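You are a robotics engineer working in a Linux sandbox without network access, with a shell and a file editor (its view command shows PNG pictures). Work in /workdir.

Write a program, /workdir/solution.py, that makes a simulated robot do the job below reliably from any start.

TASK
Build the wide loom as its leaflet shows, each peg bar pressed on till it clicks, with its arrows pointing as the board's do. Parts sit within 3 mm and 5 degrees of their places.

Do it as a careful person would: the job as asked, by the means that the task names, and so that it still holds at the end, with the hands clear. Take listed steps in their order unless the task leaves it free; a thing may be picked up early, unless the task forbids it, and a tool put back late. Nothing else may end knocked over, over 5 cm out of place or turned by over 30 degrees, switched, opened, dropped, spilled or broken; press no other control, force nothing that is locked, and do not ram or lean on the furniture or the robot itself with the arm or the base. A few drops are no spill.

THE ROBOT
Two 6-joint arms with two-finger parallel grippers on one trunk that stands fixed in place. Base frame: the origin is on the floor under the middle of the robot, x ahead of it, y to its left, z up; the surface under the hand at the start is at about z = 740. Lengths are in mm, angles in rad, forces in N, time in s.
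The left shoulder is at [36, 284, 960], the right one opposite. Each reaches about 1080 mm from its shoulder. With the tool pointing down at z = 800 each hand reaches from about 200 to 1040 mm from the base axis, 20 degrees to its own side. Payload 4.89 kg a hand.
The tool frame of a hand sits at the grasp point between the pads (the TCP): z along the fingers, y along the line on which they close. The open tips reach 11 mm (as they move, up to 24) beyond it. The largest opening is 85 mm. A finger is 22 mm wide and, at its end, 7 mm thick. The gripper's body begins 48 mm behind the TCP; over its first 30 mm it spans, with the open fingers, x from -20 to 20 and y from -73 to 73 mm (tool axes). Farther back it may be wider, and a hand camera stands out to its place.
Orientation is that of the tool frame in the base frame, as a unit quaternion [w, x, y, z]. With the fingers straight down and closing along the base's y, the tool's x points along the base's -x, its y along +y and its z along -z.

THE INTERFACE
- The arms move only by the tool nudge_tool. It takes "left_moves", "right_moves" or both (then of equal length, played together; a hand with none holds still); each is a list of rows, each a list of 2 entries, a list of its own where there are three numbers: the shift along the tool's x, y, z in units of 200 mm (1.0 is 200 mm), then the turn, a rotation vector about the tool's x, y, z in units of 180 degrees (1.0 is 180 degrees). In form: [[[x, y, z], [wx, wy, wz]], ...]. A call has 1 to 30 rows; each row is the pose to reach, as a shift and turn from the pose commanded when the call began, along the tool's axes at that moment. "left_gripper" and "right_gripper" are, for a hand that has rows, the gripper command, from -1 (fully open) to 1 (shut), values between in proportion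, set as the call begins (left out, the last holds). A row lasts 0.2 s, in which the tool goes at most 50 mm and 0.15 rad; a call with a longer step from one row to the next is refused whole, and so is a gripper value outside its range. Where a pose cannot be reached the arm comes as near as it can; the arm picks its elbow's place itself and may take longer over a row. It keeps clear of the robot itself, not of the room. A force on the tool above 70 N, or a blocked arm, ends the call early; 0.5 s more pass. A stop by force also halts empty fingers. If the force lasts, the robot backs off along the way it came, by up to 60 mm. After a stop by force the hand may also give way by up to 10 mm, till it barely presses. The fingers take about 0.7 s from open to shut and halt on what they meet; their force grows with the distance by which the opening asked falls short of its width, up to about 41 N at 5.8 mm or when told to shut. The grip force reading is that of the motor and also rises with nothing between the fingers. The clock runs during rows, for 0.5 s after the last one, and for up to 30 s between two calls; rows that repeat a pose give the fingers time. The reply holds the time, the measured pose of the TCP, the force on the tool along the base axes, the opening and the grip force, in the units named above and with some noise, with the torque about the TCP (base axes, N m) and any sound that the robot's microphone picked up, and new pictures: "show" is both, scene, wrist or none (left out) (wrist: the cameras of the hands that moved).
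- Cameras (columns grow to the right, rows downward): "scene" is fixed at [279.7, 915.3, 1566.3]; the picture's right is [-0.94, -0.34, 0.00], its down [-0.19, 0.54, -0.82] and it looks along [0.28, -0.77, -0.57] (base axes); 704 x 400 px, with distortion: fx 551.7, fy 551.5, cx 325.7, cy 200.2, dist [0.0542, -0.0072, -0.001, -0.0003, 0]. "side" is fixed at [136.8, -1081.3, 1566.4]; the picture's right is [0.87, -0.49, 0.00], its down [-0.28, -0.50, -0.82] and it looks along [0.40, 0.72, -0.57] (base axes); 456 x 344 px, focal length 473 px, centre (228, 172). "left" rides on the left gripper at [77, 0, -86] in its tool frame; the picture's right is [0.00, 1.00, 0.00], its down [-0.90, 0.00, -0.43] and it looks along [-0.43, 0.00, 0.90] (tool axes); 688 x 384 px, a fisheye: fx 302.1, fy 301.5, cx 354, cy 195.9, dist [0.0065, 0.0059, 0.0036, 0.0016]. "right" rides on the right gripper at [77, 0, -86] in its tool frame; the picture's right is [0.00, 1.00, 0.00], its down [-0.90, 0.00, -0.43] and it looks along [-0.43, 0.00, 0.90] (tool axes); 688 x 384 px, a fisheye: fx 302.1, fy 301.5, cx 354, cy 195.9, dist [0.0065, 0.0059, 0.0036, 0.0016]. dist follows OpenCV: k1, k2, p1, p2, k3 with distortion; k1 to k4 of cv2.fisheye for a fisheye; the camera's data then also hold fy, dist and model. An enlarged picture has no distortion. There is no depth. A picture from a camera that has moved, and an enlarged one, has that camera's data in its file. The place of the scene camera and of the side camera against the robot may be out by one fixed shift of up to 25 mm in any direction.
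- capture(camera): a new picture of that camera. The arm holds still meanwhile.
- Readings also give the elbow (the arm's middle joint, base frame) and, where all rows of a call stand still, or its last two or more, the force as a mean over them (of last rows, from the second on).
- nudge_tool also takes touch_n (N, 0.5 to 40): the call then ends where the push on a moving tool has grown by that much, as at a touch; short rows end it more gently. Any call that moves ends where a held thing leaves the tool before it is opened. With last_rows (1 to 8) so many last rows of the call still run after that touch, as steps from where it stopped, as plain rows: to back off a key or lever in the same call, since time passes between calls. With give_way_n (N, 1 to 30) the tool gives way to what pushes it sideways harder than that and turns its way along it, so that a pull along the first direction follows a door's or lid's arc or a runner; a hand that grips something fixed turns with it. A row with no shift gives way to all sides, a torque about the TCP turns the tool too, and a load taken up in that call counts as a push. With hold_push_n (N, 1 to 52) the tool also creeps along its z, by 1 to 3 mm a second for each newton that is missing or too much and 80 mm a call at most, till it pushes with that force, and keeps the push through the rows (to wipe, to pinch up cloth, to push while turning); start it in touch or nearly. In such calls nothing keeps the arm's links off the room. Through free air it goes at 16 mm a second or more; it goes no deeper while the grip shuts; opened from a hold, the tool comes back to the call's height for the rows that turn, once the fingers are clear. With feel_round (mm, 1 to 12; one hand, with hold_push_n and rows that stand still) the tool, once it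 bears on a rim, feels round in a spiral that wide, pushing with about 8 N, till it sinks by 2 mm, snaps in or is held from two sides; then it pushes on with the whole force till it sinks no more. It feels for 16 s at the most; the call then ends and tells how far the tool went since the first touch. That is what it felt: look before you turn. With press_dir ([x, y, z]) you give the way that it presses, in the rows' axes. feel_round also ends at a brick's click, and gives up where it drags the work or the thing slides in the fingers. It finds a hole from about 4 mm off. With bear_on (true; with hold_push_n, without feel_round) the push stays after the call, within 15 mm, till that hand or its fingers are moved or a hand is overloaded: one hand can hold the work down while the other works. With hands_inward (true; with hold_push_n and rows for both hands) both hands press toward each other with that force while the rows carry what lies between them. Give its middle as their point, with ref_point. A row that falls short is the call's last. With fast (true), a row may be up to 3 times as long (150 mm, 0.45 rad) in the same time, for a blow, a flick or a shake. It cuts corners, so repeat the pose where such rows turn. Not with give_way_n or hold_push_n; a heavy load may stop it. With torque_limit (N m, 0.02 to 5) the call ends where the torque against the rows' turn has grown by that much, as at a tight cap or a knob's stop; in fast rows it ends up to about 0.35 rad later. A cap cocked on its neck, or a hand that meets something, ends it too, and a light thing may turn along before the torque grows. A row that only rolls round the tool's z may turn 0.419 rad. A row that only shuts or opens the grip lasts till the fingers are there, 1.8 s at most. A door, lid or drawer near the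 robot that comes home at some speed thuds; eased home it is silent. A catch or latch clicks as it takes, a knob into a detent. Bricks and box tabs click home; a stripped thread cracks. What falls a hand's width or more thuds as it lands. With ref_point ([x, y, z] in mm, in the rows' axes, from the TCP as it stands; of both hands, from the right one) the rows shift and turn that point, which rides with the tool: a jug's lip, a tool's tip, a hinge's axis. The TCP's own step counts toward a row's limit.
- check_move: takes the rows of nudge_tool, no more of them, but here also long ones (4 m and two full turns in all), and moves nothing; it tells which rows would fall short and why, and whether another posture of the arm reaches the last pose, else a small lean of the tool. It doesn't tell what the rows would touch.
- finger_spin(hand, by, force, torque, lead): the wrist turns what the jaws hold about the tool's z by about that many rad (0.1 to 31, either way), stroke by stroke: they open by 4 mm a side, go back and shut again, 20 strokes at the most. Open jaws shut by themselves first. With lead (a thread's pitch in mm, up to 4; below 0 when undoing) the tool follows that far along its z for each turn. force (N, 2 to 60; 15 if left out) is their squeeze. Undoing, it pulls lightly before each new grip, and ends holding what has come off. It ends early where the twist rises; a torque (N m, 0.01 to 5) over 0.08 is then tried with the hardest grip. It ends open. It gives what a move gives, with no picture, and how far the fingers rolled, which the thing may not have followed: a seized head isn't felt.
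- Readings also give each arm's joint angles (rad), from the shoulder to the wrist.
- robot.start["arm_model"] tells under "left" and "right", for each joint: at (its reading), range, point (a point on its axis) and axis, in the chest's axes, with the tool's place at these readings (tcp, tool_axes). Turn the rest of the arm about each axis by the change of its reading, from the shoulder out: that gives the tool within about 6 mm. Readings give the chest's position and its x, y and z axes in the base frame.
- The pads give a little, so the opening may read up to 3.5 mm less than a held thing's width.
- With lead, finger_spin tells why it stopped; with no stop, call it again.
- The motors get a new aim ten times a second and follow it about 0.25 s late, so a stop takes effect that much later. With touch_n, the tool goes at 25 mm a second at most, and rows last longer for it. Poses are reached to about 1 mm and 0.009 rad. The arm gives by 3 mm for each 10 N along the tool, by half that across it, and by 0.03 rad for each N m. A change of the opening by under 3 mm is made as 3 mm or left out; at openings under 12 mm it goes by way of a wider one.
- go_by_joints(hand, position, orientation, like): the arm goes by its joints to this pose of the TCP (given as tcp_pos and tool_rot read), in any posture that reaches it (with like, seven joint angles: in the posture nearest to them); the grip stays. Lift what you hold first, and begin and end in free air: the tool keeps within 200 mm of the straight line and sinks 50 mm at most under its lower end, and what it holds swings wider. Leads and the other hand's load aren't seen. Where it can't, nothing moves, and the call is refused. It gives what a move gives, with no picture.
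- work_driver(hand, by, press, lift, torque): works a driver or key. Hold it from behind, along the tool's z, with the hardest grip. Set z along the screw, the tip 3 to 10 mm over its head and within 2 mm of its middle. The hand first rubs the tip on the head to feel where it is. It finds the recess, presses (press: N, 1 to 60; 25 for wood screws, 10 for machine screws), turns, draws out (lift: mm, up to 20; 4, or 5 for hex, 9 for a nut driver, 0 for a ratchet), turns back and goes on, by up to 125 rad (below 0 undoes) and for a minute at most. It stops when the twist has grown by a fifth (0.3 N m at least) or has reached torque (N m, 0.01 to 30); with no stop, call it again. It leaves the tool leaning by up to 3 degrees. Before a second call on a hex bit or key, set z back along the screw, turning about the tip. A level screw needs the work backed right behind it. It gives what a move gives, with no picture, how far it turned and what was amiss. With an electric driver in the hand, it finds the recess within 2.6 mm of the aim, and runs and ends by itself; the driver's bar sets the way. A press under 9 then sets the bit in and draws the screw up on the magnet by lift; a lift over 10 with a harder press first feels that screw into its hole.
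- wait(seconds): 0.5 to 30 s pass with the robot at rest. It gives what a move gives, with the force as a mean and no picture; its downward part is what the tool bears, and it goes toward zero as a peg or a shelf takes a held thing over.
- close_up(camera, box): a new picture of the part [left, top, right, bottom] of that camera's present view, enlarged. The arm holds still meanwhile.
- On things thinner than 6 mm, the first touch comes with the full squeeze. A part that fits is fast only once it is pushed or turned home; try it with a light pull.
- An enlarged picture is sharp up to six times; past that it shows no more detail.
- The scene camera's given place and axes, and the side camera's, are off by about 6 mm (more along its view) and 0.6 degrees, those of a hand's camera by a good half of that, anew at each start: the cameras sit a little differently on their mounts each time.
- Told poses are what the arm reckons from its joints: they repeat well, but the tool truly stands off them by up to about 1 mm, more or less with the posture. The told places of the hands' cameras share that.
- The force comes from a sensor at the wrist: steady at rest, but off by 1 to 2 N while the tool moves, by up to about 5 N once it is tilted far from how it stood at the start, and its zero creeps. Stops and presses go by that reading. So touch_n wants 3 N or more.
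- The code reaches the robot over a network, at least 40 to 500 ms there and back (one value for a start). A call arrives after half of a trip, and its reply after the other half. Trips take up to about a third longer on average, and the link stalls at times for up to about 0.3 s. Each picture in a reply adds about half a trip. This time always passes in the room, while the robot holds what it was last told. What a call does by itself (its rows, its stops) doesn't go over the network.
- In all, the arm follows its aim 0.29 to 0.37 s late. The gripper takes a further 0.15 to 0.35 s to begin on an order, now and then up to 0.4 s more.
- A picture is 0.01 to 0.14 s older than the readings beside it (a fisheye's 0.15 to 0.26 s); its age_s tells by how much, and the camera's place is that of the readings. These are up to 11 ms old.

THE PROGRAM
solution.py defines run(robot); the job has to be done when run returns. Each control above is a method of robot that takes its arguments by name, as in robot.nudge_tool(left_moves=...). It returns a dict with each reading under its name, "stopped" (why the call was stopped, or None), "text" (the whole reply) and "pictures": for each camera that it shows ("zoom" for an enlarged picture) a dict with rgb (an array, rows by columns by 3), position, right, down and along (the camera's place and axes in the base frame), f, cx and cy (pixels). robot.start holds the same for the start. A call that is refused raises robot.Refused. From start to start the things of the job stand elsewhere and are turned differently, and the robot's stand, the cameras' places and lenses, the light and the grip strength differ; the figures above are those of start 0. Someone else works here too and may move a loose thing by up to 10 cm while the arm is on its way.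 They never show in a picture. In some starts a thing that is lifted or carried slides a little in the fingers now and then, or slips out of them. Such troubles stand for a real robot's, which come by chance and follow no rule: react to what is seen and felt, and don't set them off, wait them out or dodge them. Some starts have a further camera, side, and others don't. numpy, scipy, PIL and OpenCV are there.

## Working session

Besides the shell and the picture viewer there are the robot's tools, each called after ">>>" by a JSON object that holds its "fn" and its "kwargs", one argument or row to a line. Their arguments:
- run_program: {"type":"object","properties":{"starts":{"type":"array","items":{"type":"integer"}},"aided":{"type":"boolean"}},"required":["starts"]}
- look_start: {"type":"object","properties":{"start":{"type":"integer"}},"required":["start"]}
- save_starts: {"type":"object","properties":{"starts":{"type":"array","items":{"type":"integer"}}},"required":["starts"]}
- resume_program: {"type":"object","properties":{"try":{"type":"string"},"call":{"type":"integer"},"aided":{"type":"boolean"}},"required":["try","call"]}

Start 0 reads:
clock: 0.0
left_tcp_pos: [522.5, 203.1, 1059.3]
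left_tool_rot: [0.0, 0.0, 1.0, 0.0]
left_force: [0.0, 0.0, 0.0]
left_wrist_torque: [0.0, 0.0, 0.0]
left_finger_gap: 85.1
left_grip_force: 0.1
left_joint angles: [0.173, 0.023, 0.0, 1.761, 1.785, 1.571, 0.173]
left_elbow: [69.0, 410.9, 1385.0]
right_tcp_pos: [604.7, -415.7, 1091.7]
right_tool_rot: [0.0, 0.0, 1.0, 0.0]
right_force: [0.0, 0.0, 0.0]
right_wrist_torque: [0.0, 0.0, 0.0]
right_finger_gap: 85.1
right_grip_force: 0.0
right_joint angles: [-0.241, 0.093, 0.0, 1.606, 1.698, 1.571, -0.241]
right_elbow: [100.0, -421.9, 1383.0]
chest position: [0.1, -0.0, 959.9]
chest axes: [[1.0, 0.0, 0.0], [0.0, 1.0, 0.0], [0.0, 0.0, 1.0]]
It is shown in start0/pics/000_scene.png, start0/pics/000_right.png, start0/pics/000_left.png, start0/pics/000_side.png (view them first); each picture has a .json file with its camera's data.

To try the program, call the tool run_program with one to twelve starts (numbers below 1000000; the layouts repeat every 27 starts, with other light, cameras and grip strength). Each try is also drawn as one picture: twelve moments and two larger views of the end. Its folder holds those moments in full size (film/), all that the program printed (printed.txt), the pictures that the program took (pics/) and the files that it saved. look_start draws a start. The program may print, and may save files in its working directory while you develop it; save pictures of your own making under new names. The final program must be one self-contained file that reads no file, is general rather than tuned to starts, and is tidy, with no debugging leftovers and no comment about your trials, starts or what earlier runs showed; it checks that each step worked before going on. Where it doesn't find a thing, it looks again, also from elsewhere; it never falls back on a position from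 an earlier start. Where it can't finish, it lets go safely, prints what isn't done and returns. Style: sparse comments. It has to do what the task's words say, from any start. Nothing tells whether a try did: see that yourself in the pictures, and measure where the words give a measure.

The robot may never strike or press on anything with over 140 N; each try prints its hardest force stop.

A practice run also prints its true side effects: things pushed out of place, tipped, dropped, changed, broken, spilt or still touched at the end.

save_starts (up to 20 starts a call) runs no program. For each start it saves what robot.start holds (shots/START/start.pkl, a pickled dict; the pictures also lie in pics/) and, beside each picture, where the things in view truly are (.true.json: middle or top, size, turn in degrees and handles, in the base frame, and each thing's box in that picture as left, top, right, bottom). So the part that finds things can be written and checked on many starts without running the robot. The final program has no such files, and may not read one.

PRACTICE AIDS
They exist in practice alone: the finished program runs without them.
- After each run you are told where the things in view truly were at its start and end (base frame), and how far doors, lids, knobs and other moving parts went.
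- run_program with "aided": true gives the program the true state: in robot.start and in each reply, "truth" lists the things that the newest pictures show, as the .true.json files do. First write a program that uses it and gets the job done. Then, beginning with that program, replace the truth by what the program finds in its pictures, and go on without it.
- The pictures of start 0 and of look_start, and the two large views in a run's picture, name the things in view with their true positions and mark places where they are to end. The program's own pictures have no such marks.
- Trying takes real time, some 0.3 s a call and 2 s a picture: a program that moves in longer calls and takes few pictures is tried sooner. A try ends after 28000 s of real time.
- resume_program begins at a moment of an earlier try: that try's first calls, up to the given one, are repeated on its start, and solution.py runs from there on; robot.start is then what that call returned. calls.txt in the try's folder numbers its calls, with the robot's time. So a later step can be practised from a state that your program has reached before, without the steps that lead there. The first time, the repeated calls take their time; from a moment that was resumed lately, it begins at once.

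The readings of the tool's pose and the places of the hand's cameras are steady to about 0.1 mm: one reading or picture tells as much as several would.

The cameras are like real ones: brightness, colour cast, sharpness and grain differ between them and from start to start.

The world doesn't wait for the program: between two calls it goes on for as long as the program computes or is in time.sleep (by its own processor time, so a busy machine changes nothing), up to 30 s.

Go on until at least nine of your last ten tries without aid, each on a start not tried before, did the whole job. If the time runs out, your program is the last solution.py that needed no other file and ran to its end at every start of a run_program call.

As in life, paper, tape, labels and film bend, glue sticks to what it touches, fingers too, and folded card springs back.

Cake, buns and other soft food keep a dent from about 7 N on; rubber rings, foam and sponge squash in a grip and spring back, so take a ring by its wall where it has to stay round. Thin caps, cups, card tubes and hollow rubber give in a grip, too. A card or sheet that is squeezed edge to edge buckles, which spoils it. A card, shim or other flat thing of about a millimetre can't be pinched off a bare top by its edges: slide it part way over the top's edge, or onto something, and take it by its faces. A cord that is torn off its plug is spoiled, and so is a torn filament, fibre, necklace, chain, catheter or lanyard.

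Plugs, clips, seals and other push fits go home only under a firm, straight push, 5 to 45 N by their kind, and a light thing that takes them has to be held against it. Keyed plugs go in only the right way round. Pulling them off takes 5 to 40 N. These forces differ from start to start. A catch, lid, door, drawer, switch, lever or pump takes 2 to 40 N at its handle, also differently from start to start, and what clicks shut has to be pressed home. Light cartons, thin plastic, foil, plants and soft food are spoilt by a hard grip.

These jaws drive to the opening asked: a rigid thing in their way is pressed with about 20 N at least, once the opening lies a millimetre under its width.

```bash
cd /workdir; ls -laR . | head -50; cat start0/pics/*.json
```

```text
.:
total 16
drwxr-xr-x  4 agent agent 4096 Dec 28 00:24 .
drwxr-xr-x 22 root  root  4096 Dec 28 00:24 ..
drwxr-xr-x  2 agent agent 4096 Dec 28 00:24 pics
drwxr-xr-x  3 agent agent 4096 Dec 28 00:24 start0

./pics:
total 8
drwxr-xr-x 2 agent agent 4096 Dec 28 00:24 .
drwxr-xr-x 4 agent agent 4096 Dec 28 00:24 ..

./start0:
total 12
drwxr-xr-x 3 agent agent 4096 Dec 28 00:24 .
drwxr-xr-x 4 agent agent 4096 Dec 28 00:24 ..
drwxr-xr-x 2 agent agent 4096 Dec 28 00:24 pics

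./start0/pics:
total 1420
drwxr-xr-x 2 agent agent   4096 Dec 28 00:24 .
drwxr-xr-x 3 agent agent   4096 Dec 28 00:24 ..
-rw-r--r-- 1 agent agent    264 Jan  1  1970 000_left.json
-rw-r--r-- 1 agent agent 412836 Jan  1  1970 000_left.png
-rw-r--r-- 1 agent agent    269 Jan  1  1970 000_right.json
-rw-r--r-- 1 agent agent 369764 Jan  1  1970 000_right.png
-rw-r--r-- 1 agent agent    274 Jan  1  1970 000_scene.json
-rw-r--r-- 1 agent agent 409339 Jan  1  1970 000_scene.png
-rw-r--r-- 1 agent agent    197 Jan  1  1970 000_side.json
-rw-r--r-- 1 agent agent 229717 Jan  1  1970 000_side.png
{"position": [445.3, 203.0, 1145.6], "right": [0.0002, 1.0, -0.0004], "down": [0.9024, 0.0, 0.431], "along": [0.431, -0.0005, -0.9024], "f": 302.1, "cx": 354.0, "cy": 195.9, "fy": 301.5, "dist": [0.0065, 0.0059, 0.0036, 0.0016], "model": "fisheye", "age_s": 0.193}{"position": [528.7, -415.3, 1177.0], "right": [-0.0004, 1.0, 0.0004], "down": [0.9019, 0.0002, 0.4321], "along": [0.4321, 0.0005, -0.9019], "f": 302.1, "cx": 354.0, "cy": 195.9, "fy": 301.5, "dist": [0.0065, 0.0059, 0.0036, 0.0016], "model": "fisheye", "age_s": 0.191}{"position": [279.7, 915.3, 1566.3], "right": [-0.9412, -0.3378, 0.0], "down": [-0.1938, 0.54, -0.8191], "along": [0.2767, -0.7709, -0.5737], "f": 551.7, "cx": 325.7, "cy": 200.2, "fy": 551.5, "dist": [0.0542, -0.0072, -0.001, -0.0003, 0], "model": "radial", "age_s": 0.083}{"position": [136.8, -1081.3, 1566.4], "right": [0.8744, -0.4851, 0.0], "down": [-0.2769, -0.4991, -0.8211], "along": [0.3984, 0.718, -0.5708], "f": 472.6, "cx": 228.0, "cy": 172.0, "age_s": 0.096}
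```

View /workdir/start0/pics/000_scene.png

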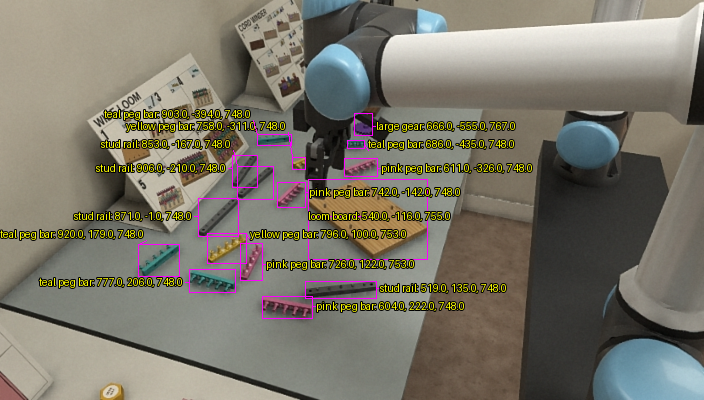

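View /workdir/start0/pics/000_right.png

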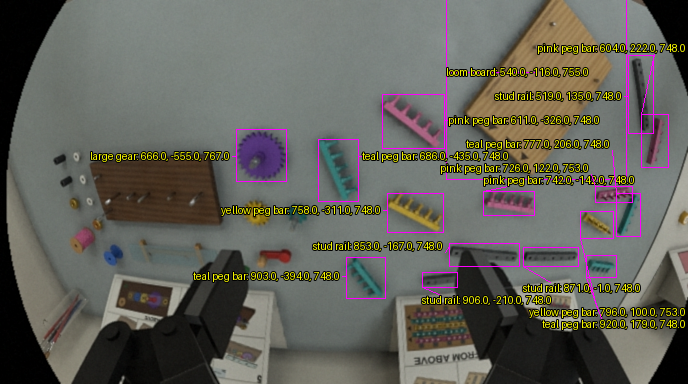

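View /workdir/start0/pics/000_left.png

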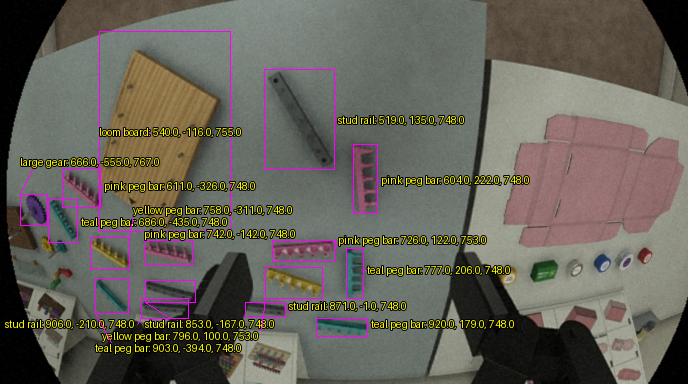

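View /workdir/start0/pics/000_side.png

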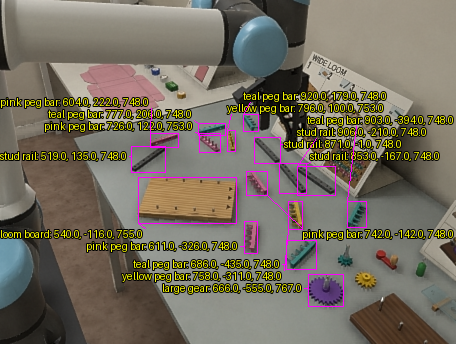

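>>> {"fn": "save_starts", "kwargs": {
  "starts": [0,1,2,3,4,5,6,7,8,9,10,11,12,13,14,15,16,17,18,19]
}}

```text
shots/0: start.pkl, pics/000_scene.true.json, pics/000_right.true.json, pics/000_left.true.json, pics/000_side.true.json
shots/1: start.pkl, pics/000_scene.true.json, pics/000_right.true.json, pics/000_left.true.json, pics/000_side.true.json
shots/2: start.pkl, pics/000_scene.true.json, pics/000_right.true.json, pics/000_left.true.json, pics/000_side.true.json
shots/3: start.pkl, pics/000_scene.true.json, pics/000_right.true.json, pics/000_left.true.json, pics/000_side.true.json
shots/4: start.pkl, pics/000_scene.true.json, pics/000_right.true.json, pics/000_left.true.json, pics/000_side.true.json
shots/5: start.pkl, pics/000_scene.true.json, pics/000_right.true.json, pics/000_left.true.json, pics/000_side.true.json
shots/6: start.pkl, pics/000_scene.true.json, pics/000_right.true.json, pics/000_left.true.json, pics/000_side.true.json
shots/7: start.pkl, pics/000_scene.true.json, pics/000_right.true.json, pics/000_left.true.json, pics/000_side.true.json
shots/8: start.pkl, pics/000_scene.true.json, pics/000_right.true.json, pics/000_left.true.json, pics/000_side.true.json
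shots/9: start.pkl, pics/000_scene.true.json, pics/000_right.true.json, pics/000_left.true.json, pics/000_side.true.json
shots/10: start.pkl, pics/000_scene.true.json, pics/000_right.true.json, pics/000_left.true.json, pics/000_side.true.json
shots/11: start.pkl, pics/000_scene.true.json, pics/000_right.true.json, pics/000_left.true.json, pics/000_side.true.json
shots/12: start.pkl, pics/000_scene.true.json, pics/000_right.true.json, pics/000_left.true.json, pics/000_side.true.json
shots/13: start.pkl, pics/000_scene.true.json, pics/000_right.true.json, pics/000_left.true.json, pics/000_side.true.json
shots/14: start.pkl, pics/000_scene.true.json, pics/000_right.true.json, pics/000_left.true.json, pics/000_side.true.json
shots/15: start.pkl, pics/000_scene.true.json, pics/000_right.true.json, pics/000_left.true.json, pics/000_side.true.json
shots/16: start.pkl, pics/000_scene.true.json, pics/000_right.true.json, pics/000_left.true.json, pics/000_side.true.json
shots/17: start.pkl, pics/000_scene.true.json, pics/000_right.true.json, pics/000_left.true.json, pics/000_side.true.json
shots/18: start.pkl, pics/000_scene.true.json, pics/000_right.true.json, pics/000_left.true.json, pics/000_side.true.json
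shots/19: start.pkl, pics/000_scene.true.json, pics/000_right.true.json, pics/000_left.true.json, pics/000_side.true.json
```

>>> {"fn": "save_starts", "kwargs": {
  "starts": [20,21,22,23,24,25,26]
}}

```text
shots/20: start.pkl, pics/000_scene.true.json, pics/000_right.true.json, pics/000_left.true.json, pics/000_side.true.json
shots/21: start.pkl, pics/000_scene.true.json, pics/000_right.true.json, pics/000_left.true.json, pics/000_side.true.json
shots/22: start.pkl, pics/000_scene.true.json, pics/000_right.true.json, pics/000_left.true.json, pics/000_side.true.json
shots/23: start.pkl, pics/000_scene.true.json, pics/000_right.true.json, pics/000_left.true.json, pics/000_side.true.json
shots/24: start.pkl, pics/000_scene.true.json, pics/000_right.true.json, pics/000_left.true.json, pics/000_side.true.json
shots/25: start.pkl, pics/000_scene.true.json, pics/000_right.true.json, pics/000_left.true.json, pics/000_side.true.json
shots/26: start.pkl, pics/000_scene.true.json, pics/000_right.true.json, pics/000_left.true.json, pics/000_side.true.json
```

```bash
cd /workdir; ls shots/0 shots/0/pics; cat shots/0/pics/000_scene.true.json | python3 -m json.tool | head -150; python3 -c "
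import pickle
s=pickle.load(open('shots/0/start.pkl','rb'))
for k,v in s.items():
    if k!='pictures': print(k, v)
    else:
        for c,p in v.items(): print(c,{a:(b if a!='rgb' else b.shape) for a,b in p.items()})
"; nproc; free -g; python3 -V; python3 -c "import cv2,scipy,numpy;print(cv2.__version__,scipy.__version__,numpy.__version__)"; pip list 2>/dev/null
```

```text
shots/0:
pics
start.pkl

shots/0/pics:
000_left.json
000_left.png
000_left.true.json
000_right.json
000_right.png
000_right.true.json
000_scene.json
000_scene.png
000_scene.true.json
000_side.json
000_side.png
000_side.true.json
{
    "time_s": 0.0,
    "things": [
        {
            "name": "loom board",
            "centre": [
                540.0,
                -116.0,
                755.0
            ],
            "size": [
                250.0,
                165.0,
                30.0
            ],
            "yaw": -34.0,
            "tilt": 0,
            "foot_top_z": [
                740.0,
                770.0
            ],
            "box": [
                308,
                179,
                427,
                259
            ]
        },
        {
            "name": "stud rail",
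            "centre": [
                853.0,
                -167.0,
                748.0
            ],
            "size": [
                16.0,
                144.0,
                17.0
            ],
            "yaw": -9.0,
            "tilt": 0,
            "foot_top_z": [
                740.0,
                757.0
            ],
            "box": [
                237,
                166,
                273,
                199
            ]
        },
        {
            "name": "stud rail",
            "centre": [
                871.0,
                -1.0,
                748.0
            ],
            "size": [
                16.0,
                144.0,
                17.0
            ],
            "yaw": 175.0,
            "tilt": 0,
            "foot_top_z": [
                740.0,
                757.0
            ],
            "box": [
                198,
                198,
                238,
                236
            ]
        },
        {
            "name": "stud rail",
            "centre": [
                906.0,
                -210.0,
                748.0
            ],
            "size": [
                16.0,
                144.0,
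                17.0
            ],
            "yaw": 5.0,
            "tilt": 0,
            "foot_top_z": [
                740.0,
                757.0
            ],
            "box": [
                232,
                155,
                257,
                187
            ]
        },
        {
            "name": "stud rail",
            "centre": [
                519.0,
                135.0,
                748.0
            ],
            "size": [
                16.0,
                144.0,
                17.0
            ],
            "yaw": 118.0,
            "tilt": 0,
            "foot_top_z": [
                740.0,
                757.0
            ],
            "box": [
                305,
                281,
                376,
                298
            ]
        },
        {
            "name": "pink peg bar",
            "centre": [
                742.0,
                -142.0,
                748.0
            ],
            "size": [
                99.0,
                16.0,
                26.0
            ],
            "yaw": -99.0,
            "tilt": 90,
            "foot_top_z": [
                740.0,
                756.0
            ],
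            "box": [
                277,
                182,
                305,
stopped None
text clock: 0.0
left_tcp_pos: [522.5, 203.1, 1059.3]
left_tool_rot: [0.0, 0.0, 1.0, 0.0]
left_force: [0.0, 0.0, 0.0]
left_wrist_torque: [0.0, 0.0, 0.0]
left_finger_gap: 85.1
left_grip_force: 0.1
left_joint angles: [0.173, 0.023, 0.0, 1.761, 1.785, 1.571, 0.173]
left_elbow: [69.0, 410.9, 1385.0]
right_tcp_pos: [604.7, -415.7, 1091.7]
right_tool_rot: [0.0, 0.0, 1.0, 0.0]
right_force: [0.0, 0.0, 0.0]
right_wrist_torque: [0.0, 0.0, 0.0]
right_finger_gap: 85.1
right_grip_force: 0.0
right_joint angles: [-0.241, 0.093, 0.0, 1.606, 1.698, 1.571, -0.241]
right_elbow: [100.0, -421.9, 1383.0]
chest position: [0.1, -0.0, 959.9]
chest axes: [[1.0, 0.0, 0.0], [0.0, 1.0, 0.0], [0.0, 0.0, 1.0]]
clock 0.0
left_tcp_pos [522.5, 203.1, 1059.3]
left_tool_rot [0.0, 0.0, 1.0, 0.0]
left_force [0.0, 0.0, 0.0]
left_wrist_torque [0.0, 0.0, 0.0]
left_finger_gap 85.1
left_grip_force 0.1
left_joint angles [0.173, 0.023, 0.0, 1.761, 1.785, 1.571, 0.173]
left_elbow [69.0, 410.9, 1385.0]
right_tcp_pos [604.7, -415.7, 1091.7]
right_tool_rot [0.0, 0.0, 1.0, 0.0]
right_force [0.0, 0.0, 0.0]
right_wrist_torque [0.0, 0.0, 0.0]
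right_finger_gap 85.1
right_grip_force 0.0
right_joint angles [-0.241, 0.093, 0.0, 1.606, 1.698, 1.571, -0.241]
right_elbow [100.0, -421.9, 1383.0]
chest position [0.1, -0.0, 959.9]
chest axes [[1.0, 0.0, 0.0], [0.0, 1.0, 0.0], [0.0, 0.0, 1.0]]
scene {'position': array([ 279.7,  915.3, 1566.3]), 'right': array([-0.9412, -0.3378,  0.    ]), 'down': array([-0.1938,  0.54  , -0.8191]), 'along': array([ 0.2767, -0.7709, -0.5737]), 'f': 551.7, 'cx': 325.7, 'cy': 200.2, 'fy': 551.5, 'dist': array([ 0.0542, -0.0072, -0.001 , -0.0003,  0.    ]), 'model': 'radial', 'age_s': 0.083, 'rgb': (400, 704, 3)}
right {'position': array([ 528.7, -415.3, 1177. ]), 'right': array([-4.e-04,  1.e+00,  4.e-04]), 'down': array([9.019e-01, 2.000e-04, 4.321e-01]), 'along': array([ 4.321e-01,  5.000e-04, -9.019e-01]), 'f': 302.1, 'cx': 354.0, 'cy': 195.9, 'fy': 301.5, 'dist': array([0.0065, 0.0059, 0.0036, 0.0016]), 'model': 'fisheye', 'age_s': 0.191, 'rgb': (384, 688, 3)}
left {'position': array([ 445.3,  203. , 1145.6]), 'right': array([ 2.e-04,  1.e+00, -4.e-04]), 'down': array([0.9024, 0.    , 0.431 ]), 'along': array([ 4.310e-01, -5.000e-04, -9.024e-01]), 'f': 302.1, 'cx': 354.0, 'cy': 195.9, 'fy': 301.5, 'dist': array([0.0065, 0.0059, 0.0036, 0.0016]), 'model': 'fisheye', 'age_s': 0.193, 'rgb': (384, 688, 3)}
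side {'position': array([  136.8, -1081.3,  1566.4]), 'right': array([ 0.8744, -0.4851,  0.    ]), 'down': array([-0.2769, -0.4991, -0.8211]), 'along': array([ 0.3984,  0.718 , -0.5708]), 'f': 472.6, 'cx': 228.0, 'cy': 172.0, 'age_s': 0.096, 'rgb': (344, 456, 3)}
arm_model {'left': {'at': [0.17314, 0.02356, 0.0, 1.76174, 1.7846, 1.57062, 0.17331], 'range': [[-2.96706, 2.96706], [-1.65806, 1.95477], [0.0, 0.0], [0.03491, 2.86234], [-1.15192, 4.76475], [-2.96706, 2.96706], [-3.05433, 3.05433]], 'point': [[60.0, 420.0, 0.0], [36.2, 284.1, 0.0], [36.2, 284.1, 0.0], [68.6, 411.4, 424.9], [445.9, 345.4, 341.4], [424.0, 220.3, 341.4], [522.5, 203.0, 241.4]], 'axis': [[0.0, 0.0, -1.0], [0.1724, 0.985, 0.0], [0.0, 0.0, 0.0], [0.1724, 0.985, 0.0], [-0.1724, -0.985, 0.0], [0.985, -0.1724, -0.0007], [0.0007, 0.0001, 1.0]], 'slides': [False, False, False, False, False, False, False], 'tcp': [522.4, 203.0, 99.3], 'tool_axes': [[-1.0, 0.0, 0.0007], [0.0, 1.0, -0.0001], [-0.0007, -0.0001, -1.0]]}, 'right': {'at': [-0.24051, 0.0918, 0.0, 1.60553, 1.69786, 1.5701, -0.24086], 'range': [[-2.96706, 2.96706], [-1.65806, 1.95477], [0.0, 0.0], [0.03491, 2.86234], [-1.15192, 4.76475], [-2.96706, 2.96706], [-3.05433, 3.05433]], 'point': [[60.0, -420.0, 0.0], [92.9, -286.0, 0.0], [92.9, -286.0, 0.0], [99.5, -422.5, 423.2], [477.2, -515.1, 373.7], [507.5, -391.8, 373.8], [604.7, -415.6, 273.8]], 'axis': [[0.0, 0.0, 1.0], [0.2382, 0.9712, 0.0], [0.0, 0.0, 0.0], [0.2382, 0.9712, 0.0], [-0.2382, -0.9712, 0.0], [-0.9712, 0.2382, -0.0006], [0.0008, 0.0006, -1.0]], 'slides': [False, False, False, False, False, False, False], 'tcp': [604.8, -415.5, 131.8], 'tool_axes': [[-1.0, -0.0004, -0.0008], [-0.0004, 1.0, 0.0006], [0.0008, 0.0006, -1.0]]}}
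2
               total        used        free      shared  buff/cache   available
Mem:               3           0           3           0           0           3
Swap:              0           0           0
Python 3.13.15
4.12.0 1.16.1 2.3.5
```

View /workdir/shots/0/pics/000_scene.png

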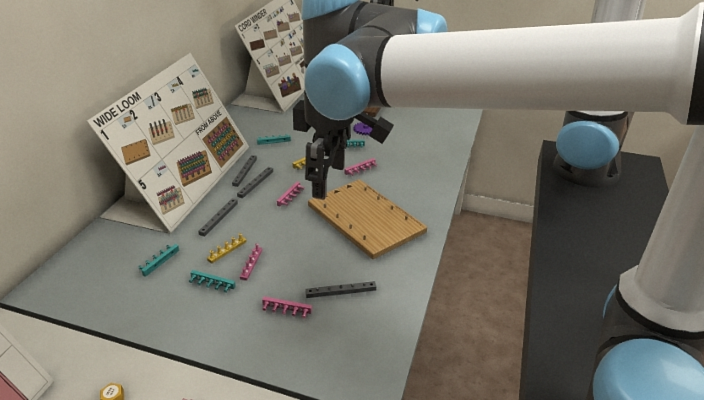

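```bash
cd /workdir; cat > tr.py <<'E'
import json,glob,sys
def things(s):
    out={}
    for f in sorted(glob.glob(f'shots/{s}/pics/*.true.json')):
        for t in json.load(open(f))['things']:
            out[(t['name'],tuple(t.get('centre',t.get('top',[]))))]=t
    return list(out.values())
if __name__=='__main__':
    for s in sys.argv[1:]:
        print('==',s)
        for t in things(s):
            print({k:v for k,v in t.items() if k!='box'})
E
python3 tr.py 0 1 2; python3 -c "
import json
print({k:v for k,v in json.load(open('shots/0/pics/000_scene.true.json')).items() if k!='things'})"
python3 - <<'E'
import cv2,numpy as np
ims=[cv2.imread(f'/workdir/shots/{s}/pics/000_scene.png') for s in range(27)]
print([i.shape for i in ims])
ims=[cv2.resize(i,(660,375)) for i in ims]
for k in range(3):
    cv2.imwrite(f'/workdir/pics/m{k}.png',np.vstack([np.hstack(ims[k*9+r*3:k*9+r*3+3]) for r in range(3)]))
E
```

```text
== 0
{'name': 'loom board', 'centre': [540.0, -116.0, 755.0], 'size': [250.0, 165.0, 30.0], 'yaw': -34.0, 'tilt': 0, 'foot_top_z': [740.0, 770.0]}
{'name': 'stud rail', 'centre': [853.0, -167.0, 748.0], 'size': [16.0, 144.0, 17.0], 'yaw': -9.0, 'tilt': 0, 'foot_top_z': [740.0, 757.0]}
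{'name': 'stud rail', 'centre': [871.0, -1.0, 748.0], 'size': [16.0, 144.0, 17.0], 'yaw': 175.0, 'tilt': 0, 'foot_top_z': [740.0, 757.0]}
{'name': 'stud rail', 'centre': [906.0, -210.0, 748.0], 'size': [16.0, 144.0, 17.0], 'yaw': 5.0, 'tilt': 0, 'foot_top_z': [740.0, 757.0]}
{'name': 'stud rail', 'centre': [519.0, 135.0, 748.0], 'size': [16.0, 144.0, 17.0], 'yaw': 118.0, 'tilt': 0, 'foot_top_z': [740.0, 757.0]}
{'name': 'pink peg bar', 'centre': [742.0, -142.0, 748.0], 'size': [99.0, 16.0, 26.0], 'yaw': -99.0, 'tilt': 90, 'foot_top_z': [740.0, 756.0]}
{'name': 'pink peg bar', 'centre': [726.0, 122.0, 753.0], 'size': [99.0, 16.0, 26.0], 'yaw': -84.0, 'tilt': 0, 'foot_top_z': [740.0, 766.0]}
{'name': 'teal peg bar', 'centre': [686.0, -435.0, 748.0], 'size': [99.0, 16.0, 26.0], 'yaw': -159.0, 'tilt': 90, 'foot_top_z': [740.0, 756.0]}
{'name': 'teal peg bar', 'centre': [777.0, 206.0, 748.0], 'size': [99.0, 16.0, 26.0], 'yaw': 179.0, 'tilt': 90, 'foot_top_z': [740.0, 756.0]}
{'name': 'yellow peg bar', 'centre': [758.0, -311.0, 748.0], 'size': [99.0, 16.0, 26.0], 'yaw': -119.0, 'tilt': 90, 'foot_top_z': [740.0, 756.0]}
{'name': 'yellow peg bar', 'centre': [796.0, 100.0, 753.0], 'size': [99.0, 16.0, 26.0], 'yaw': -113.0, 'tilt': 0, 'foot_top_z': [740.0, 766.0]}
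{'name': 'teal peg bar', 'centre': [903.0, -394.0, 748.0], 'size': [99.0, 16.0, 26.0], 'yaw': 32.0, 'tilt': 90, 'foot_top_z': [740.0, 756.0]}
{'name': 'teal peg bar', 'centre': [920.0, 179.0, 748.0], 'size': [99.0, 16.0, 26.0], 'yaw': 78.0, 'tilt': 90, 'foot_top_z': [740.0, 756.0]}
{'name': 'pink peg bar', 'centre': [604.0, 222.0, 748.0], 'size': [99.0, 16.0, 26.0], 'yaw': -175.0, 'tilt': 90, 'foot_top_z': [740.0, 756.0]}
{'name': 'pink peg bar', 'centre': [611.0, -326.0, 748.0], 'size': [99.0, 16.0, 26.0], 'yaw': -126.0, 'tilt': 90, 'foot_top_z': [740.0, 756.0]}
{'name': 'large gear', 'centre': [666.0, -555.0, 767.0], 'size': [77.0, 77.0, 53.0], 'yaw': -90.0, 'tilt': 0, 'foot_top_z': [740.0, 793.0]}
== 1
{'name': 'loom board', 'centre': [543.0, 37.0, 755.0], 'size': [250.0, 165.0, 30.0], 'yaw': 158.0, 'tilt': 0, 'foot_top_z': [740.0, 770.0]}
{'name': 'stud rail', 'centre': [868.0, -51.0, 748.0], 'size': [16.0, 144.0, 17.0], 'yaw': 7.0, 'tilt': 0, 'foot_top_z': [740.0, 757.0]}
{'name': 'stud rail', 'centre': [860.0, 127.0, 748.0], 'size': [16.0, 144.0, 17.0], 'yaw': 1.0, 'tilt': 0, 'foot_top_z': [740.0, 757.0]}
{'name': 'stud rail', 'centre': [735.0, 86.0, 748.0], 'size': [16.0, 144.0, 17.0], 'yaw': 11.0, 'tilt': 0, 'foot_top_z': [740.0, 757.0]}
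{'name': 'stud rail', 'centre': [906.0, 119.0, 748.0], 'size': [16.0, 144.0, 17.0], 'yaw': -1.0, 'tilt': 0, 'foot_top_z': [740.0, 757.0]}
{'name': 'pink peg bar', 'centre': [497.0, -177.0, 748.0], 'size': [99.0, 16.0, 26.0], 'yaw': -38.0, 'tilt': 90, 'foot_top_z': [740.0, 756.0]}
{'name': 'pink peg bar', 'centre': [758.0, 346.0, 748.0], 'size': [99.0, 16.0, 26.0], 'yaw': -153.0, 'tilt': 90, 'foot_top_z': [740.0, 756.0]}
{'name': 'teal peg bar', 'centre': [745.0, -153.0, 748.0], 'size': [99.0, 16.0, 26.0], 'yaw': 7.0, 'tilt': 90, 'foot_top_z': [740.0, 756.0]}
{'name': 'teal peg bar', 'centre': [552.0, 321.0, 748.0], 'size': [99.0, 16.0, 26.0], 'yaw': 21.0, 'tilt': 90, 'foot_top_z': [740.0, 756.0]}
{'name': 'yellow peg bar', 'centre': [662.0, -280.0, 748.0], 'size': [99.0, 16.0, 26.0], 'yaw': 106.0, 'tilt': 90, 'foot_top_z': [740.0, 756.0]}
{'name': 'yellow peg bar', 'centre': [918.0, 251.0, 748.0], 'size': [99.0, 16.0, 26.0], 'yaw': 5.0, 'tilt': 90, 'foot_top_z': [740.0, 756.0]}
{'name': 'teal peg bar', 'centre': [759.0, -241.0, 748.0], 'size': [99.0, 16.0, 26.0], 'yaw': 139.0, 'tilt': 90, 'foot_top_z': [740.0, 756.0]}
{'name': 'teal peg bar', 'centre': [755.0, 234.0, 753.0], 'size': [99.0, 16.0, 26.0], 'yaw': -60.0, 'tilt': 0, 'foot_top_z': [740.0, 766.0]}
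{'name': 'pink peg bar', 'centre': [492.0, 233.0, 748.0], 'size': [99.0, 16.0, 26.0], 'yaw': -164.0, 'tilt': 90, 'foot_top_z': [740.0, 756.0]}
{'name': 'pink peg bar', 'centre': [793.0, 39.0, 748.0], 'size': [99.0, 16.0, 26.0], 'yaw': -90.0, 'tilt': 90, 'foot_top_z': [740.0, 756.0]}
{'name': 'beeswax', 'centre': [797.0, 645.0, 749.0], 'size': [35.0, 40.0, 18.0], 'yaw': -82.0, 'tilt': 0, 'foot_top_z': [740.0, 758.0]}
== 2
{'name': 'loom board', 'centre': [679.0, -28.0, 755.0], 'size': [250.0, 165.0, 30.0], 'yaw': -87.0, 'tilt': 0, 'foot_top_z': [740.0, 770.0]}
{'name': 'stud rail', 'centre': [804.0, -92.0, 748.0], 'size': [16.0, 144.0, 17.0], 'yaw': -8.0, 'tilt': 0, 'foot_top_z': [740.0, 757.0]}
{'name': 'stud rail', 'centre': [850.0, 275.0, 748.0], 'size': [16.0, 144.0, 17.0], 'yaw': 177.0, 'tilt': 0, 'foot_top_z': [740.0, 757.0]}
{'name': 'stud rail', 'centre': [852.0, -86.0, 748.0], 'size': [16.0, 144.0, 17.0], 'yaw': -3.0, 'tilt': 0, 'foot_top_z': [740.0, 757.0]}
{'name': 'stud rail', 'centre': [830.0, 78.0, 748.0], 'size': [16.0, 144.0, 17.0], 'yaw': -6.0, 'tilt': 0, 'foot_top_z': [740.0, 757.0]}
{'name': 'pink peg bar', 'centre': [453.0, -33.0, 748.0], 'size': [99.0, 16.0, 26.0], 'yaw': -177.0, 'tilt': 90, 'foot_top_z': [740.0, 756.0]}
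{'name': 'pink peg bar', 'centre': [465.0, 262.0, 748.0], 'size': [99.0, 16.0, 26.0], 'yaw': 74.0, 'tilt': 90, 'foot_top_z': [740.0, 756.0]}
{'name': 'teal peg bar', 'centre': [467.0, -246.0, 748.0], 'size': [99.0, 16.0, 26.0], 'yaw': 40.0, 'tilt': 90, 'foot_top_z': [740.0, 756.0]}
{'name': 'teal peg bar', 'centre': [693.0, 310.0, 748.0], 'size': [99.0, 16.0, 26.0], 'yaw': -79.0, 'tilt': 90, 'foot_top_z': [740.0, 756.0]}
{'name': 'yellow peg bar', 'centre': [675.0, -247.0, 748.0], 'size': [99.0, 16.0, 26.0], 'yaw': 170.0, 'tilt': 90, 'foot_top_z': [740.0, 756.0]}
{'name': 'yellow peg bar', 'centre': [622.0, 183.0, 748.0], 'size': [99.0, 16.0, 26.0], 'yaw': 10.0, 'tilt': 90, 'foot_top_z': [740.0, 756.0]}
{'name': 'teal peg bar', 'centre': [498.0, -93.0, 748.0], 'size': [99.0, 16.0, 26.0], 'yaw': 171.0, 'tilt': 90, 'foot_top_z': [740.0, 756.0]}
{'name': 'teal peg bar', 'centre': [711.0, 177.0, 753.0], 'size': [99.0, 16.0, 26.0], 'yaw': -80.0, 'tilt': 0, 'foot_top_z': [740.0, 766.0]}
{'name': 'pink peg bar', 'centre': [500.0, 130.0, 748.0], 'size': [99.0, 16.0, 26.0], 'yaw': -120.0, 'tilt': 90, 'foot_top_z': [740.0, 756.0]}
{'name': 'pink peg bar', 'centre': [724.0, -329.0, 748.0], 'size': [99.0, 16.0, 26.0], 'yaw': 169.0, 'tilt': 90, 'foot_top_z': [740.0, 756.0]}
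{'name': 'small gear', 'centre': [716.0, -405.0, 768.0], 'size': [35.0, 34.0, 55.0], 'yaw': -90.0, 'tilt': 0, 'foot_top_z': [740.0, 795.0]}
{'time_s': 0.0}
[(400, 704, 3), (400, 704, 3), (400, 704, 3), (400, 704, 3), (400, 704, 3), (400, 704, 3), (400, 704, 3), (400, 704, 3), (400, 704, 3), (400, 704, 3), (400, 704, 3), (400, 704, 3), (400, 704, 3), (400, 704, 3), (400, 704, 3), (400, 704, 3), (400, 704, 3), (400, 704, 3), (400, 704, 3), (400, 704, 3), (400, 704, 3), (400, 704, 3), (400, 704, 3), (400, 704, 3), (400, 704, 3), (400, 704, 3), (400, 704, 3)]
```

View /workdir/pics/m0.png

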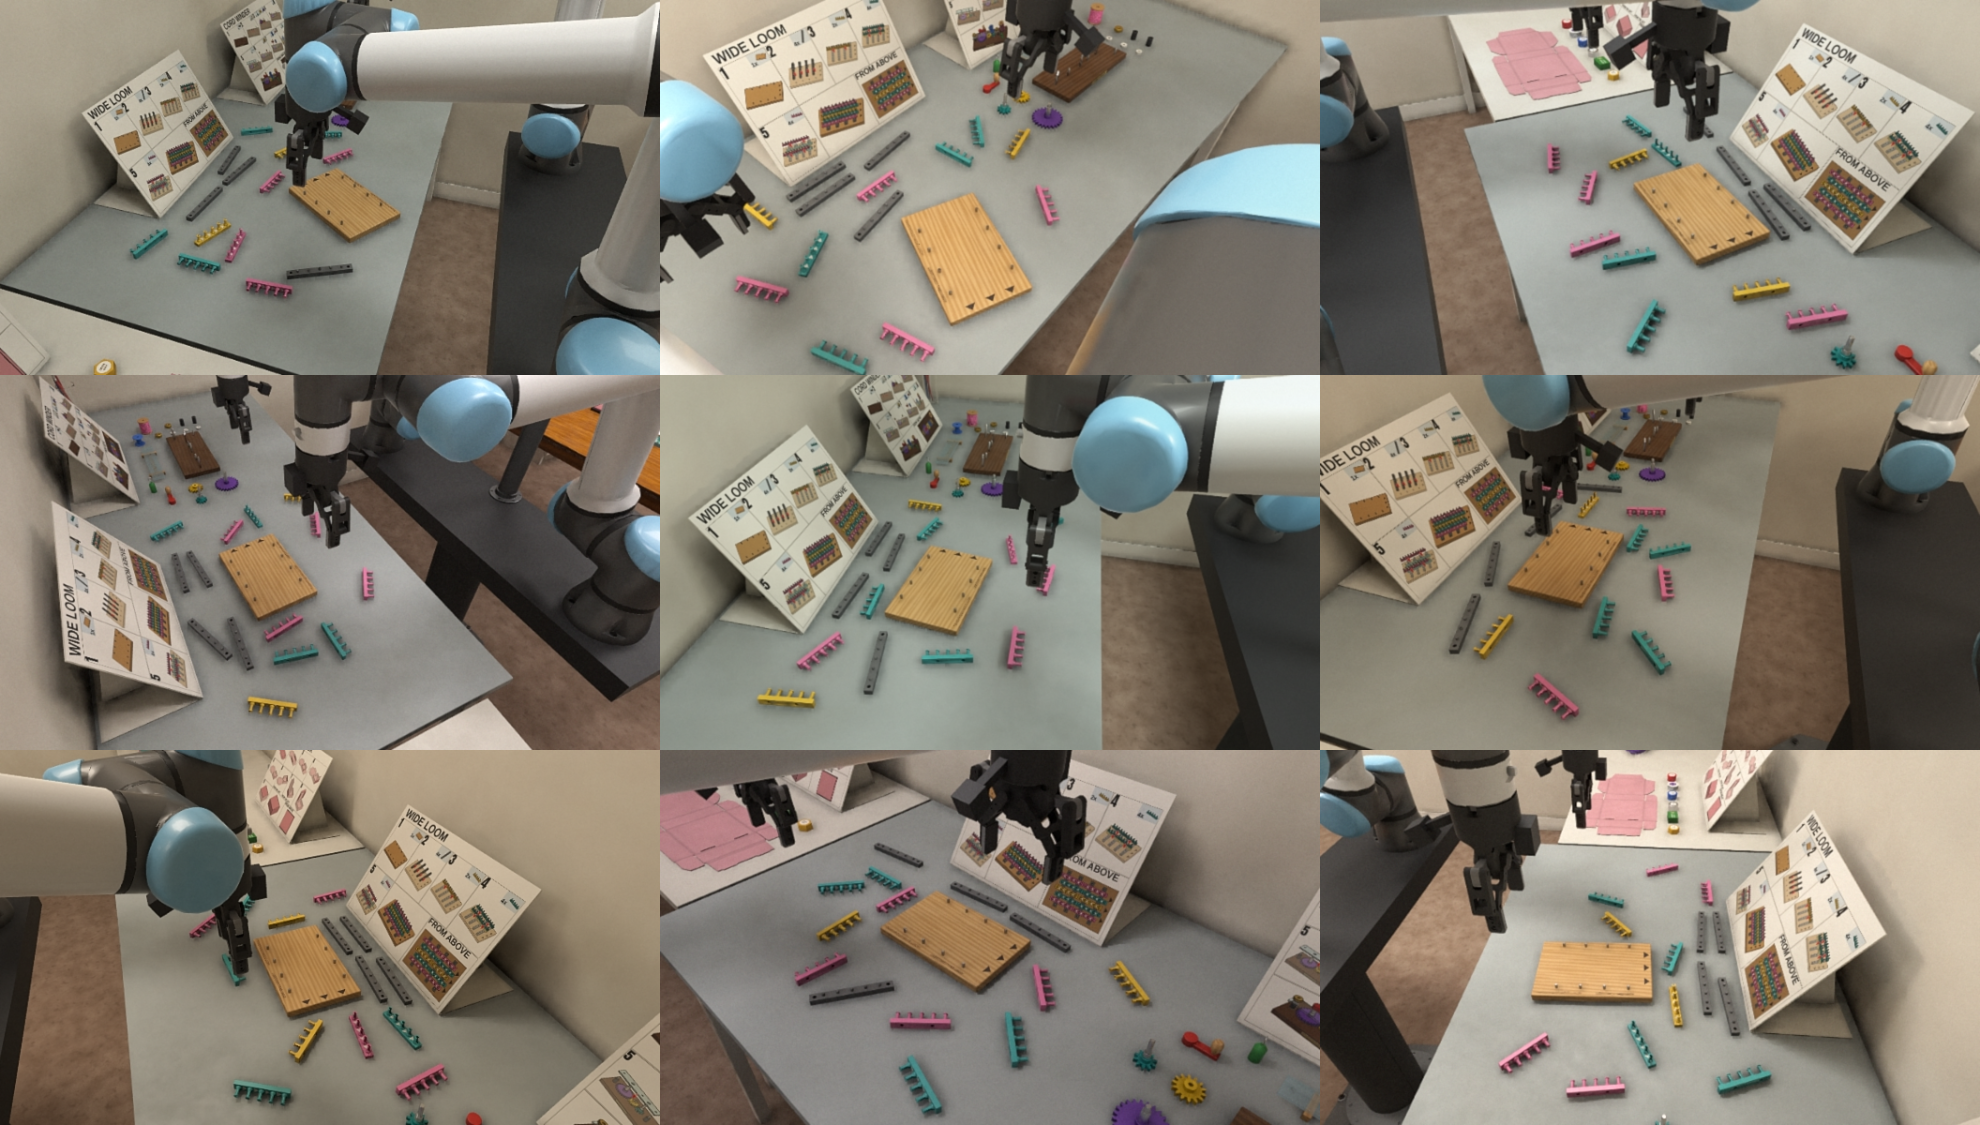

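```bash
cd /workdir; cat > solution.py <<'E'
import numpy as np, cv2
from scipy.spatial.transform import Rotation as Rot

def pose(r, h):
    q = r[h + '_tool_rot']
    return np.array(r[h + '_tcp_pos'], float), Rot.from_quat([q[1], q[2], q[3], q[0]]).as_matrix()

def go(robot, r, h, p, R, **kw):
    p0, R0 = pose(r, h)
    d = R0.T @ (np.array(p) - p0)
    w = Rot.from_matrix(R0.T @ R).as_rotvec()
    n = int(max(1, np.ceil(np.linalg.norm(d) / 45), np.ceil(np.linalg.norm(w) / 0.14)))
    rows = [[list(d * (i + 1) / n / 200), list(w * (i + 1) / n / np.pi)] for i in range(n)]
    return robot.nudge_tool(**{h + '_moves': rows}, **kw)

def run(robot):
    r = robot.start
    for box in ([440, 20, 700, 280], [470,20,600,120],[540,50,670,160],[440,100,570,220],[500,140,640,280]):
        z = robot.close_up(camera='scene', box=box)
        print({k: (v.shape if k == 'rgb' else v) for k, v in z['pictures']['zoom'].items()})
    D = np.diag([-1., 1, -1])
    R = Rot.from_rotvec([0, -0.35, 0]).as_matrix() @ D
    r = go(robot, r, 'right', [760, -100, 1050], R, show='wrist')
    print(r['text'])
    for box in ([200, 100, 500, 384],):
        z = robot.close_up(camera='right', box=box)
        print({k: (v.shape if k == 'rgb' else v) for k, v in z['pictures']['zoom'].items()})
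        print(z['text'])
E
```

```text
(no output)
```

>>> {"fn": "run_program", "kwargs": {
  "starts": [2]
}}

```text
start 2: the program ran to its end; ended at 3 s after 7 calls; force stops 0; side effects: none; picture: runs/003_start2/film.png
truly, at the start (base frame, mm): loom board middle [679.0, -28.0, 755.0], turned -87.0 degrees; stud rail middle [804.0, -92.0, 748.0], turned -8.0 degrees; stud rail middle [850.0, 275.0, 748.0], turned 177.0 degrees; stud rail middle [852.0, -86.0, 748.0], turned -3.0 degrees; stud rail middle [830.0, 78.0, 748.0], turned -6.0 degrees; pink peg bar middle [453.0, -33.0, 748.0], turned -177.0 degrees; pink peg bar middle [465.0, 262.0, 748.0], turned 74.0 degrees; teal peg bar middle [467.0, -246.0, 748.0], turned 40.0 degrees; teal peg bar middle [693.0, 310.0, 748.0], turned -79.0 degrees; yellow peg bar middle [675.0, -247.0, 748.0], turned 170.0 degrees; yellow peg bar middle [622.0, 183.0, 748.0], turned 10.0 degrees; teal peg bar middle [498.0, -93.0, 748.0], turned 171.0 degrees; teal peg bar middle [711.0, 177.0, 753.0], turned -80.0 degrees; pink peg bar middle [500.0, 130.0, 748.0], turned -120.0 degrees; pink peg bar middle [724.0, -329.0, 748.0], turned 169.0 degrees; small gear middle [716.0, -405.0, 768.0], turned -90.0 degrees
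truly, at the end (base frame, mm): loom board middle [679.0, -28.0, 755.0], turned -87.0 degrees; stud rail middle [804.0, -92.0, 748.0], turned -8.0 degrees; stud rail middle [850.0, 275.0, 748.0], turned 177.0 degrees; stud rail middle [852.0, -86.0, 748.0], turned -3.0 degrees; stud rail middle [830.0, 78.0, 748.0], turned -6.0 degrees; pink peg bar middle [453.0, -33.0, 748.0], turned -177.0 degrees; pink peg bar middle [465.0, 262.0, 748.0], turned 74.0 degrees; teal peg bar middle [467.0, -246.0, 748.0], turned 40.0 degrees; teal peg bar middle [693.0, 310.0, 748.0], turned -79.0 degrees; yellow peg bar middle [675.0, -247.0, 748.0], turned 170.0 degrees; yellow peg bar middle [622.0, 183.0, 748.0], turned 10.0 degrees; teal peg bar middle [498.0, -93.0, 748.0], turned 171.0 degrees; teal peg bar middle [711.0, 177.0, 753.0], turned -80.0 degrees; pink peg bar middle [500.0, 130.0, 748.0], turned -120.0 degrees; pink peg bar middle [724.0, -329.0, 748.0], turned 169.0 degrees; loom leaflet middle [977.0, -34.0, 873.0], turned -90.0 degrees
{'position': array([ 252.9, -684.1, 1427.2]), 'right': array([ 0.919 , -0.3942,  0.    ]), 'down': array([-0.2449, -0.5709, -0.7837]), 'along': array([ 0.3089,  0.7202, -0.6212]), 'f': 834.8, 'cx': 134.9, 'cy': 274.4, 'age_s': 0.109, 'rgb': (397, 704, 3)}
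{'position': array([ 252.9, -684.1, 1427.2]), 'right': array([ 0.919 , -0.3942,  0.    ]), 'down': array([-0.2449, -0.5709, -0.7837]), 'along': array([ 0.3089,  0.7202, -0.6212]), 'f': 2168.6, 'cx': -473.0, 'cy': 711.8, 'age_s': 0.109, 'rgb': (397, 704, 3)}
{'position': array([ 252.9, -684.1, 1427.2]), 'right': array([ 0.919 , -0.3942,  0.    ]), 'down': array([-0.2449, -0.5709, -0.7837]), 'along': array([ 0.3089,  0.7202, -0.6212]), 'f': 1976.2, 'cx': -643.3, 'cy': 539.3, 'age_s': 0.13, 'rgb': (397, 704, 3)}
{'position': array([ 252.9, -684.1, 1427.2]), 'right': array([ 0.919 , -0.3942,  0.    ]), 'down': array([-0.2449, -0.5709, -0.7837]), 'along': array([ 0.3089,  0.7202, -0.6212]), 'f': 1803.6, 'cx': -238.3, 'cy': 331.0, 'age_s': 0.117, 'rgb': (397, 704, 3)}
{'position': array([ 252.9, -684.1, 1427.2]), 'right': array([ 0.919 , -0.3942,  0.    ]), 'down': array([-0.2449, -0.5709, -0.7837]), 'along': array([ 0.3089,  0.7202, -0.6212]), 'f': 1549.4, 'cx': -335.9, 'cy': 170.3, 'age_s': 0.103, 'rgb': (397, 704, 3)}
clock: 3.0
left_tcp_pos: [551.5, 246.9, 1034.0]
left_tool_rot: [0.0, 0.0, 1.0, 0.0]
left_force: [-0.5, 0.1, 0.0]
left_wrist_torque: [0.0, -0.06, -0.01]
left_finger_gap: 85.2
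left_grip_force: 0.1
left_joint angles: [0.079, 0.063, 0.0, 1.787, 1.85, 1.571, 0.079]
left_elbow: [86.1, 411.0, 1384.0]
right_tcp_pos: [759.3, -99.6, 1049.4]
right_tool_rot: [0.174, 0.002, 0.985, 0.0]
right_force: [-0.3, 1.1, 0.0]
right_wrist_torque: [-0.15, -0.04, -0.01]
right_finger_gap: 85.2
right_grip_force: 0.1
right_joint angles: [0.284, 0.504, 0.0, 1.293, 2.133, 1.669, 0.272]
right_elbow: [254.8, -355.0, 1332.0]
right joints allow a turn about the tool's z of: [2.793, -3.316]
chest position: [0.0, 0.0, 959.9]
chest axes: [[1.0, 0.0001, 0.0001], [-0.0001, 1.0, 0.0], [-0.0001, 0.0, 1.0]]
{'position': array([ 657.1,  -99.1, 1102.4]), 'right': array([0.0022, 1.    , 0.0019]), 'down': array([ 0.7   , -0.0029,  0.7141]), 'along': array([ 7.141e-01, -1.000e-04, -7.000e-01]), 'f': 545.9, 'cx': 355.0, 'cy': 225.2, 'age_s': 0.17, 'rgb': (688, 688, 3)}
1.81 times; it has an f, cx and cy of its own
```

```bash
cd /workdir; ls runs/003_start2 runs/003_start2/pics; cat runs/003_start2/calls.txt
```

```text
runs/003_start2:
calls.txt
film
film.png
pics
printed.txt
solution.py

runs/003_start2/pics:
000_left.json
000_left.png
000_right.json
000_right.png
000_scene.json
000_scene.png
000_side.json
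000_side.png
001_zoom.json
001_zoom.png
002_zoom.json
002_zoom.png
003_zoom.json
003_zoom.png
004_zoom.json
004_zoom.png
005_zoom.json
005_zoom.png
006_right.json
006_right.png
007_zoom.json
007_zoom.png
1 0.1 s close_up
2 0.3 s close_up
3 0.5 s close_up
4 0.8 s close_up
5 1.0 s close_up
6 3.0 s nudge_tool
7 3.2 s close_up
```

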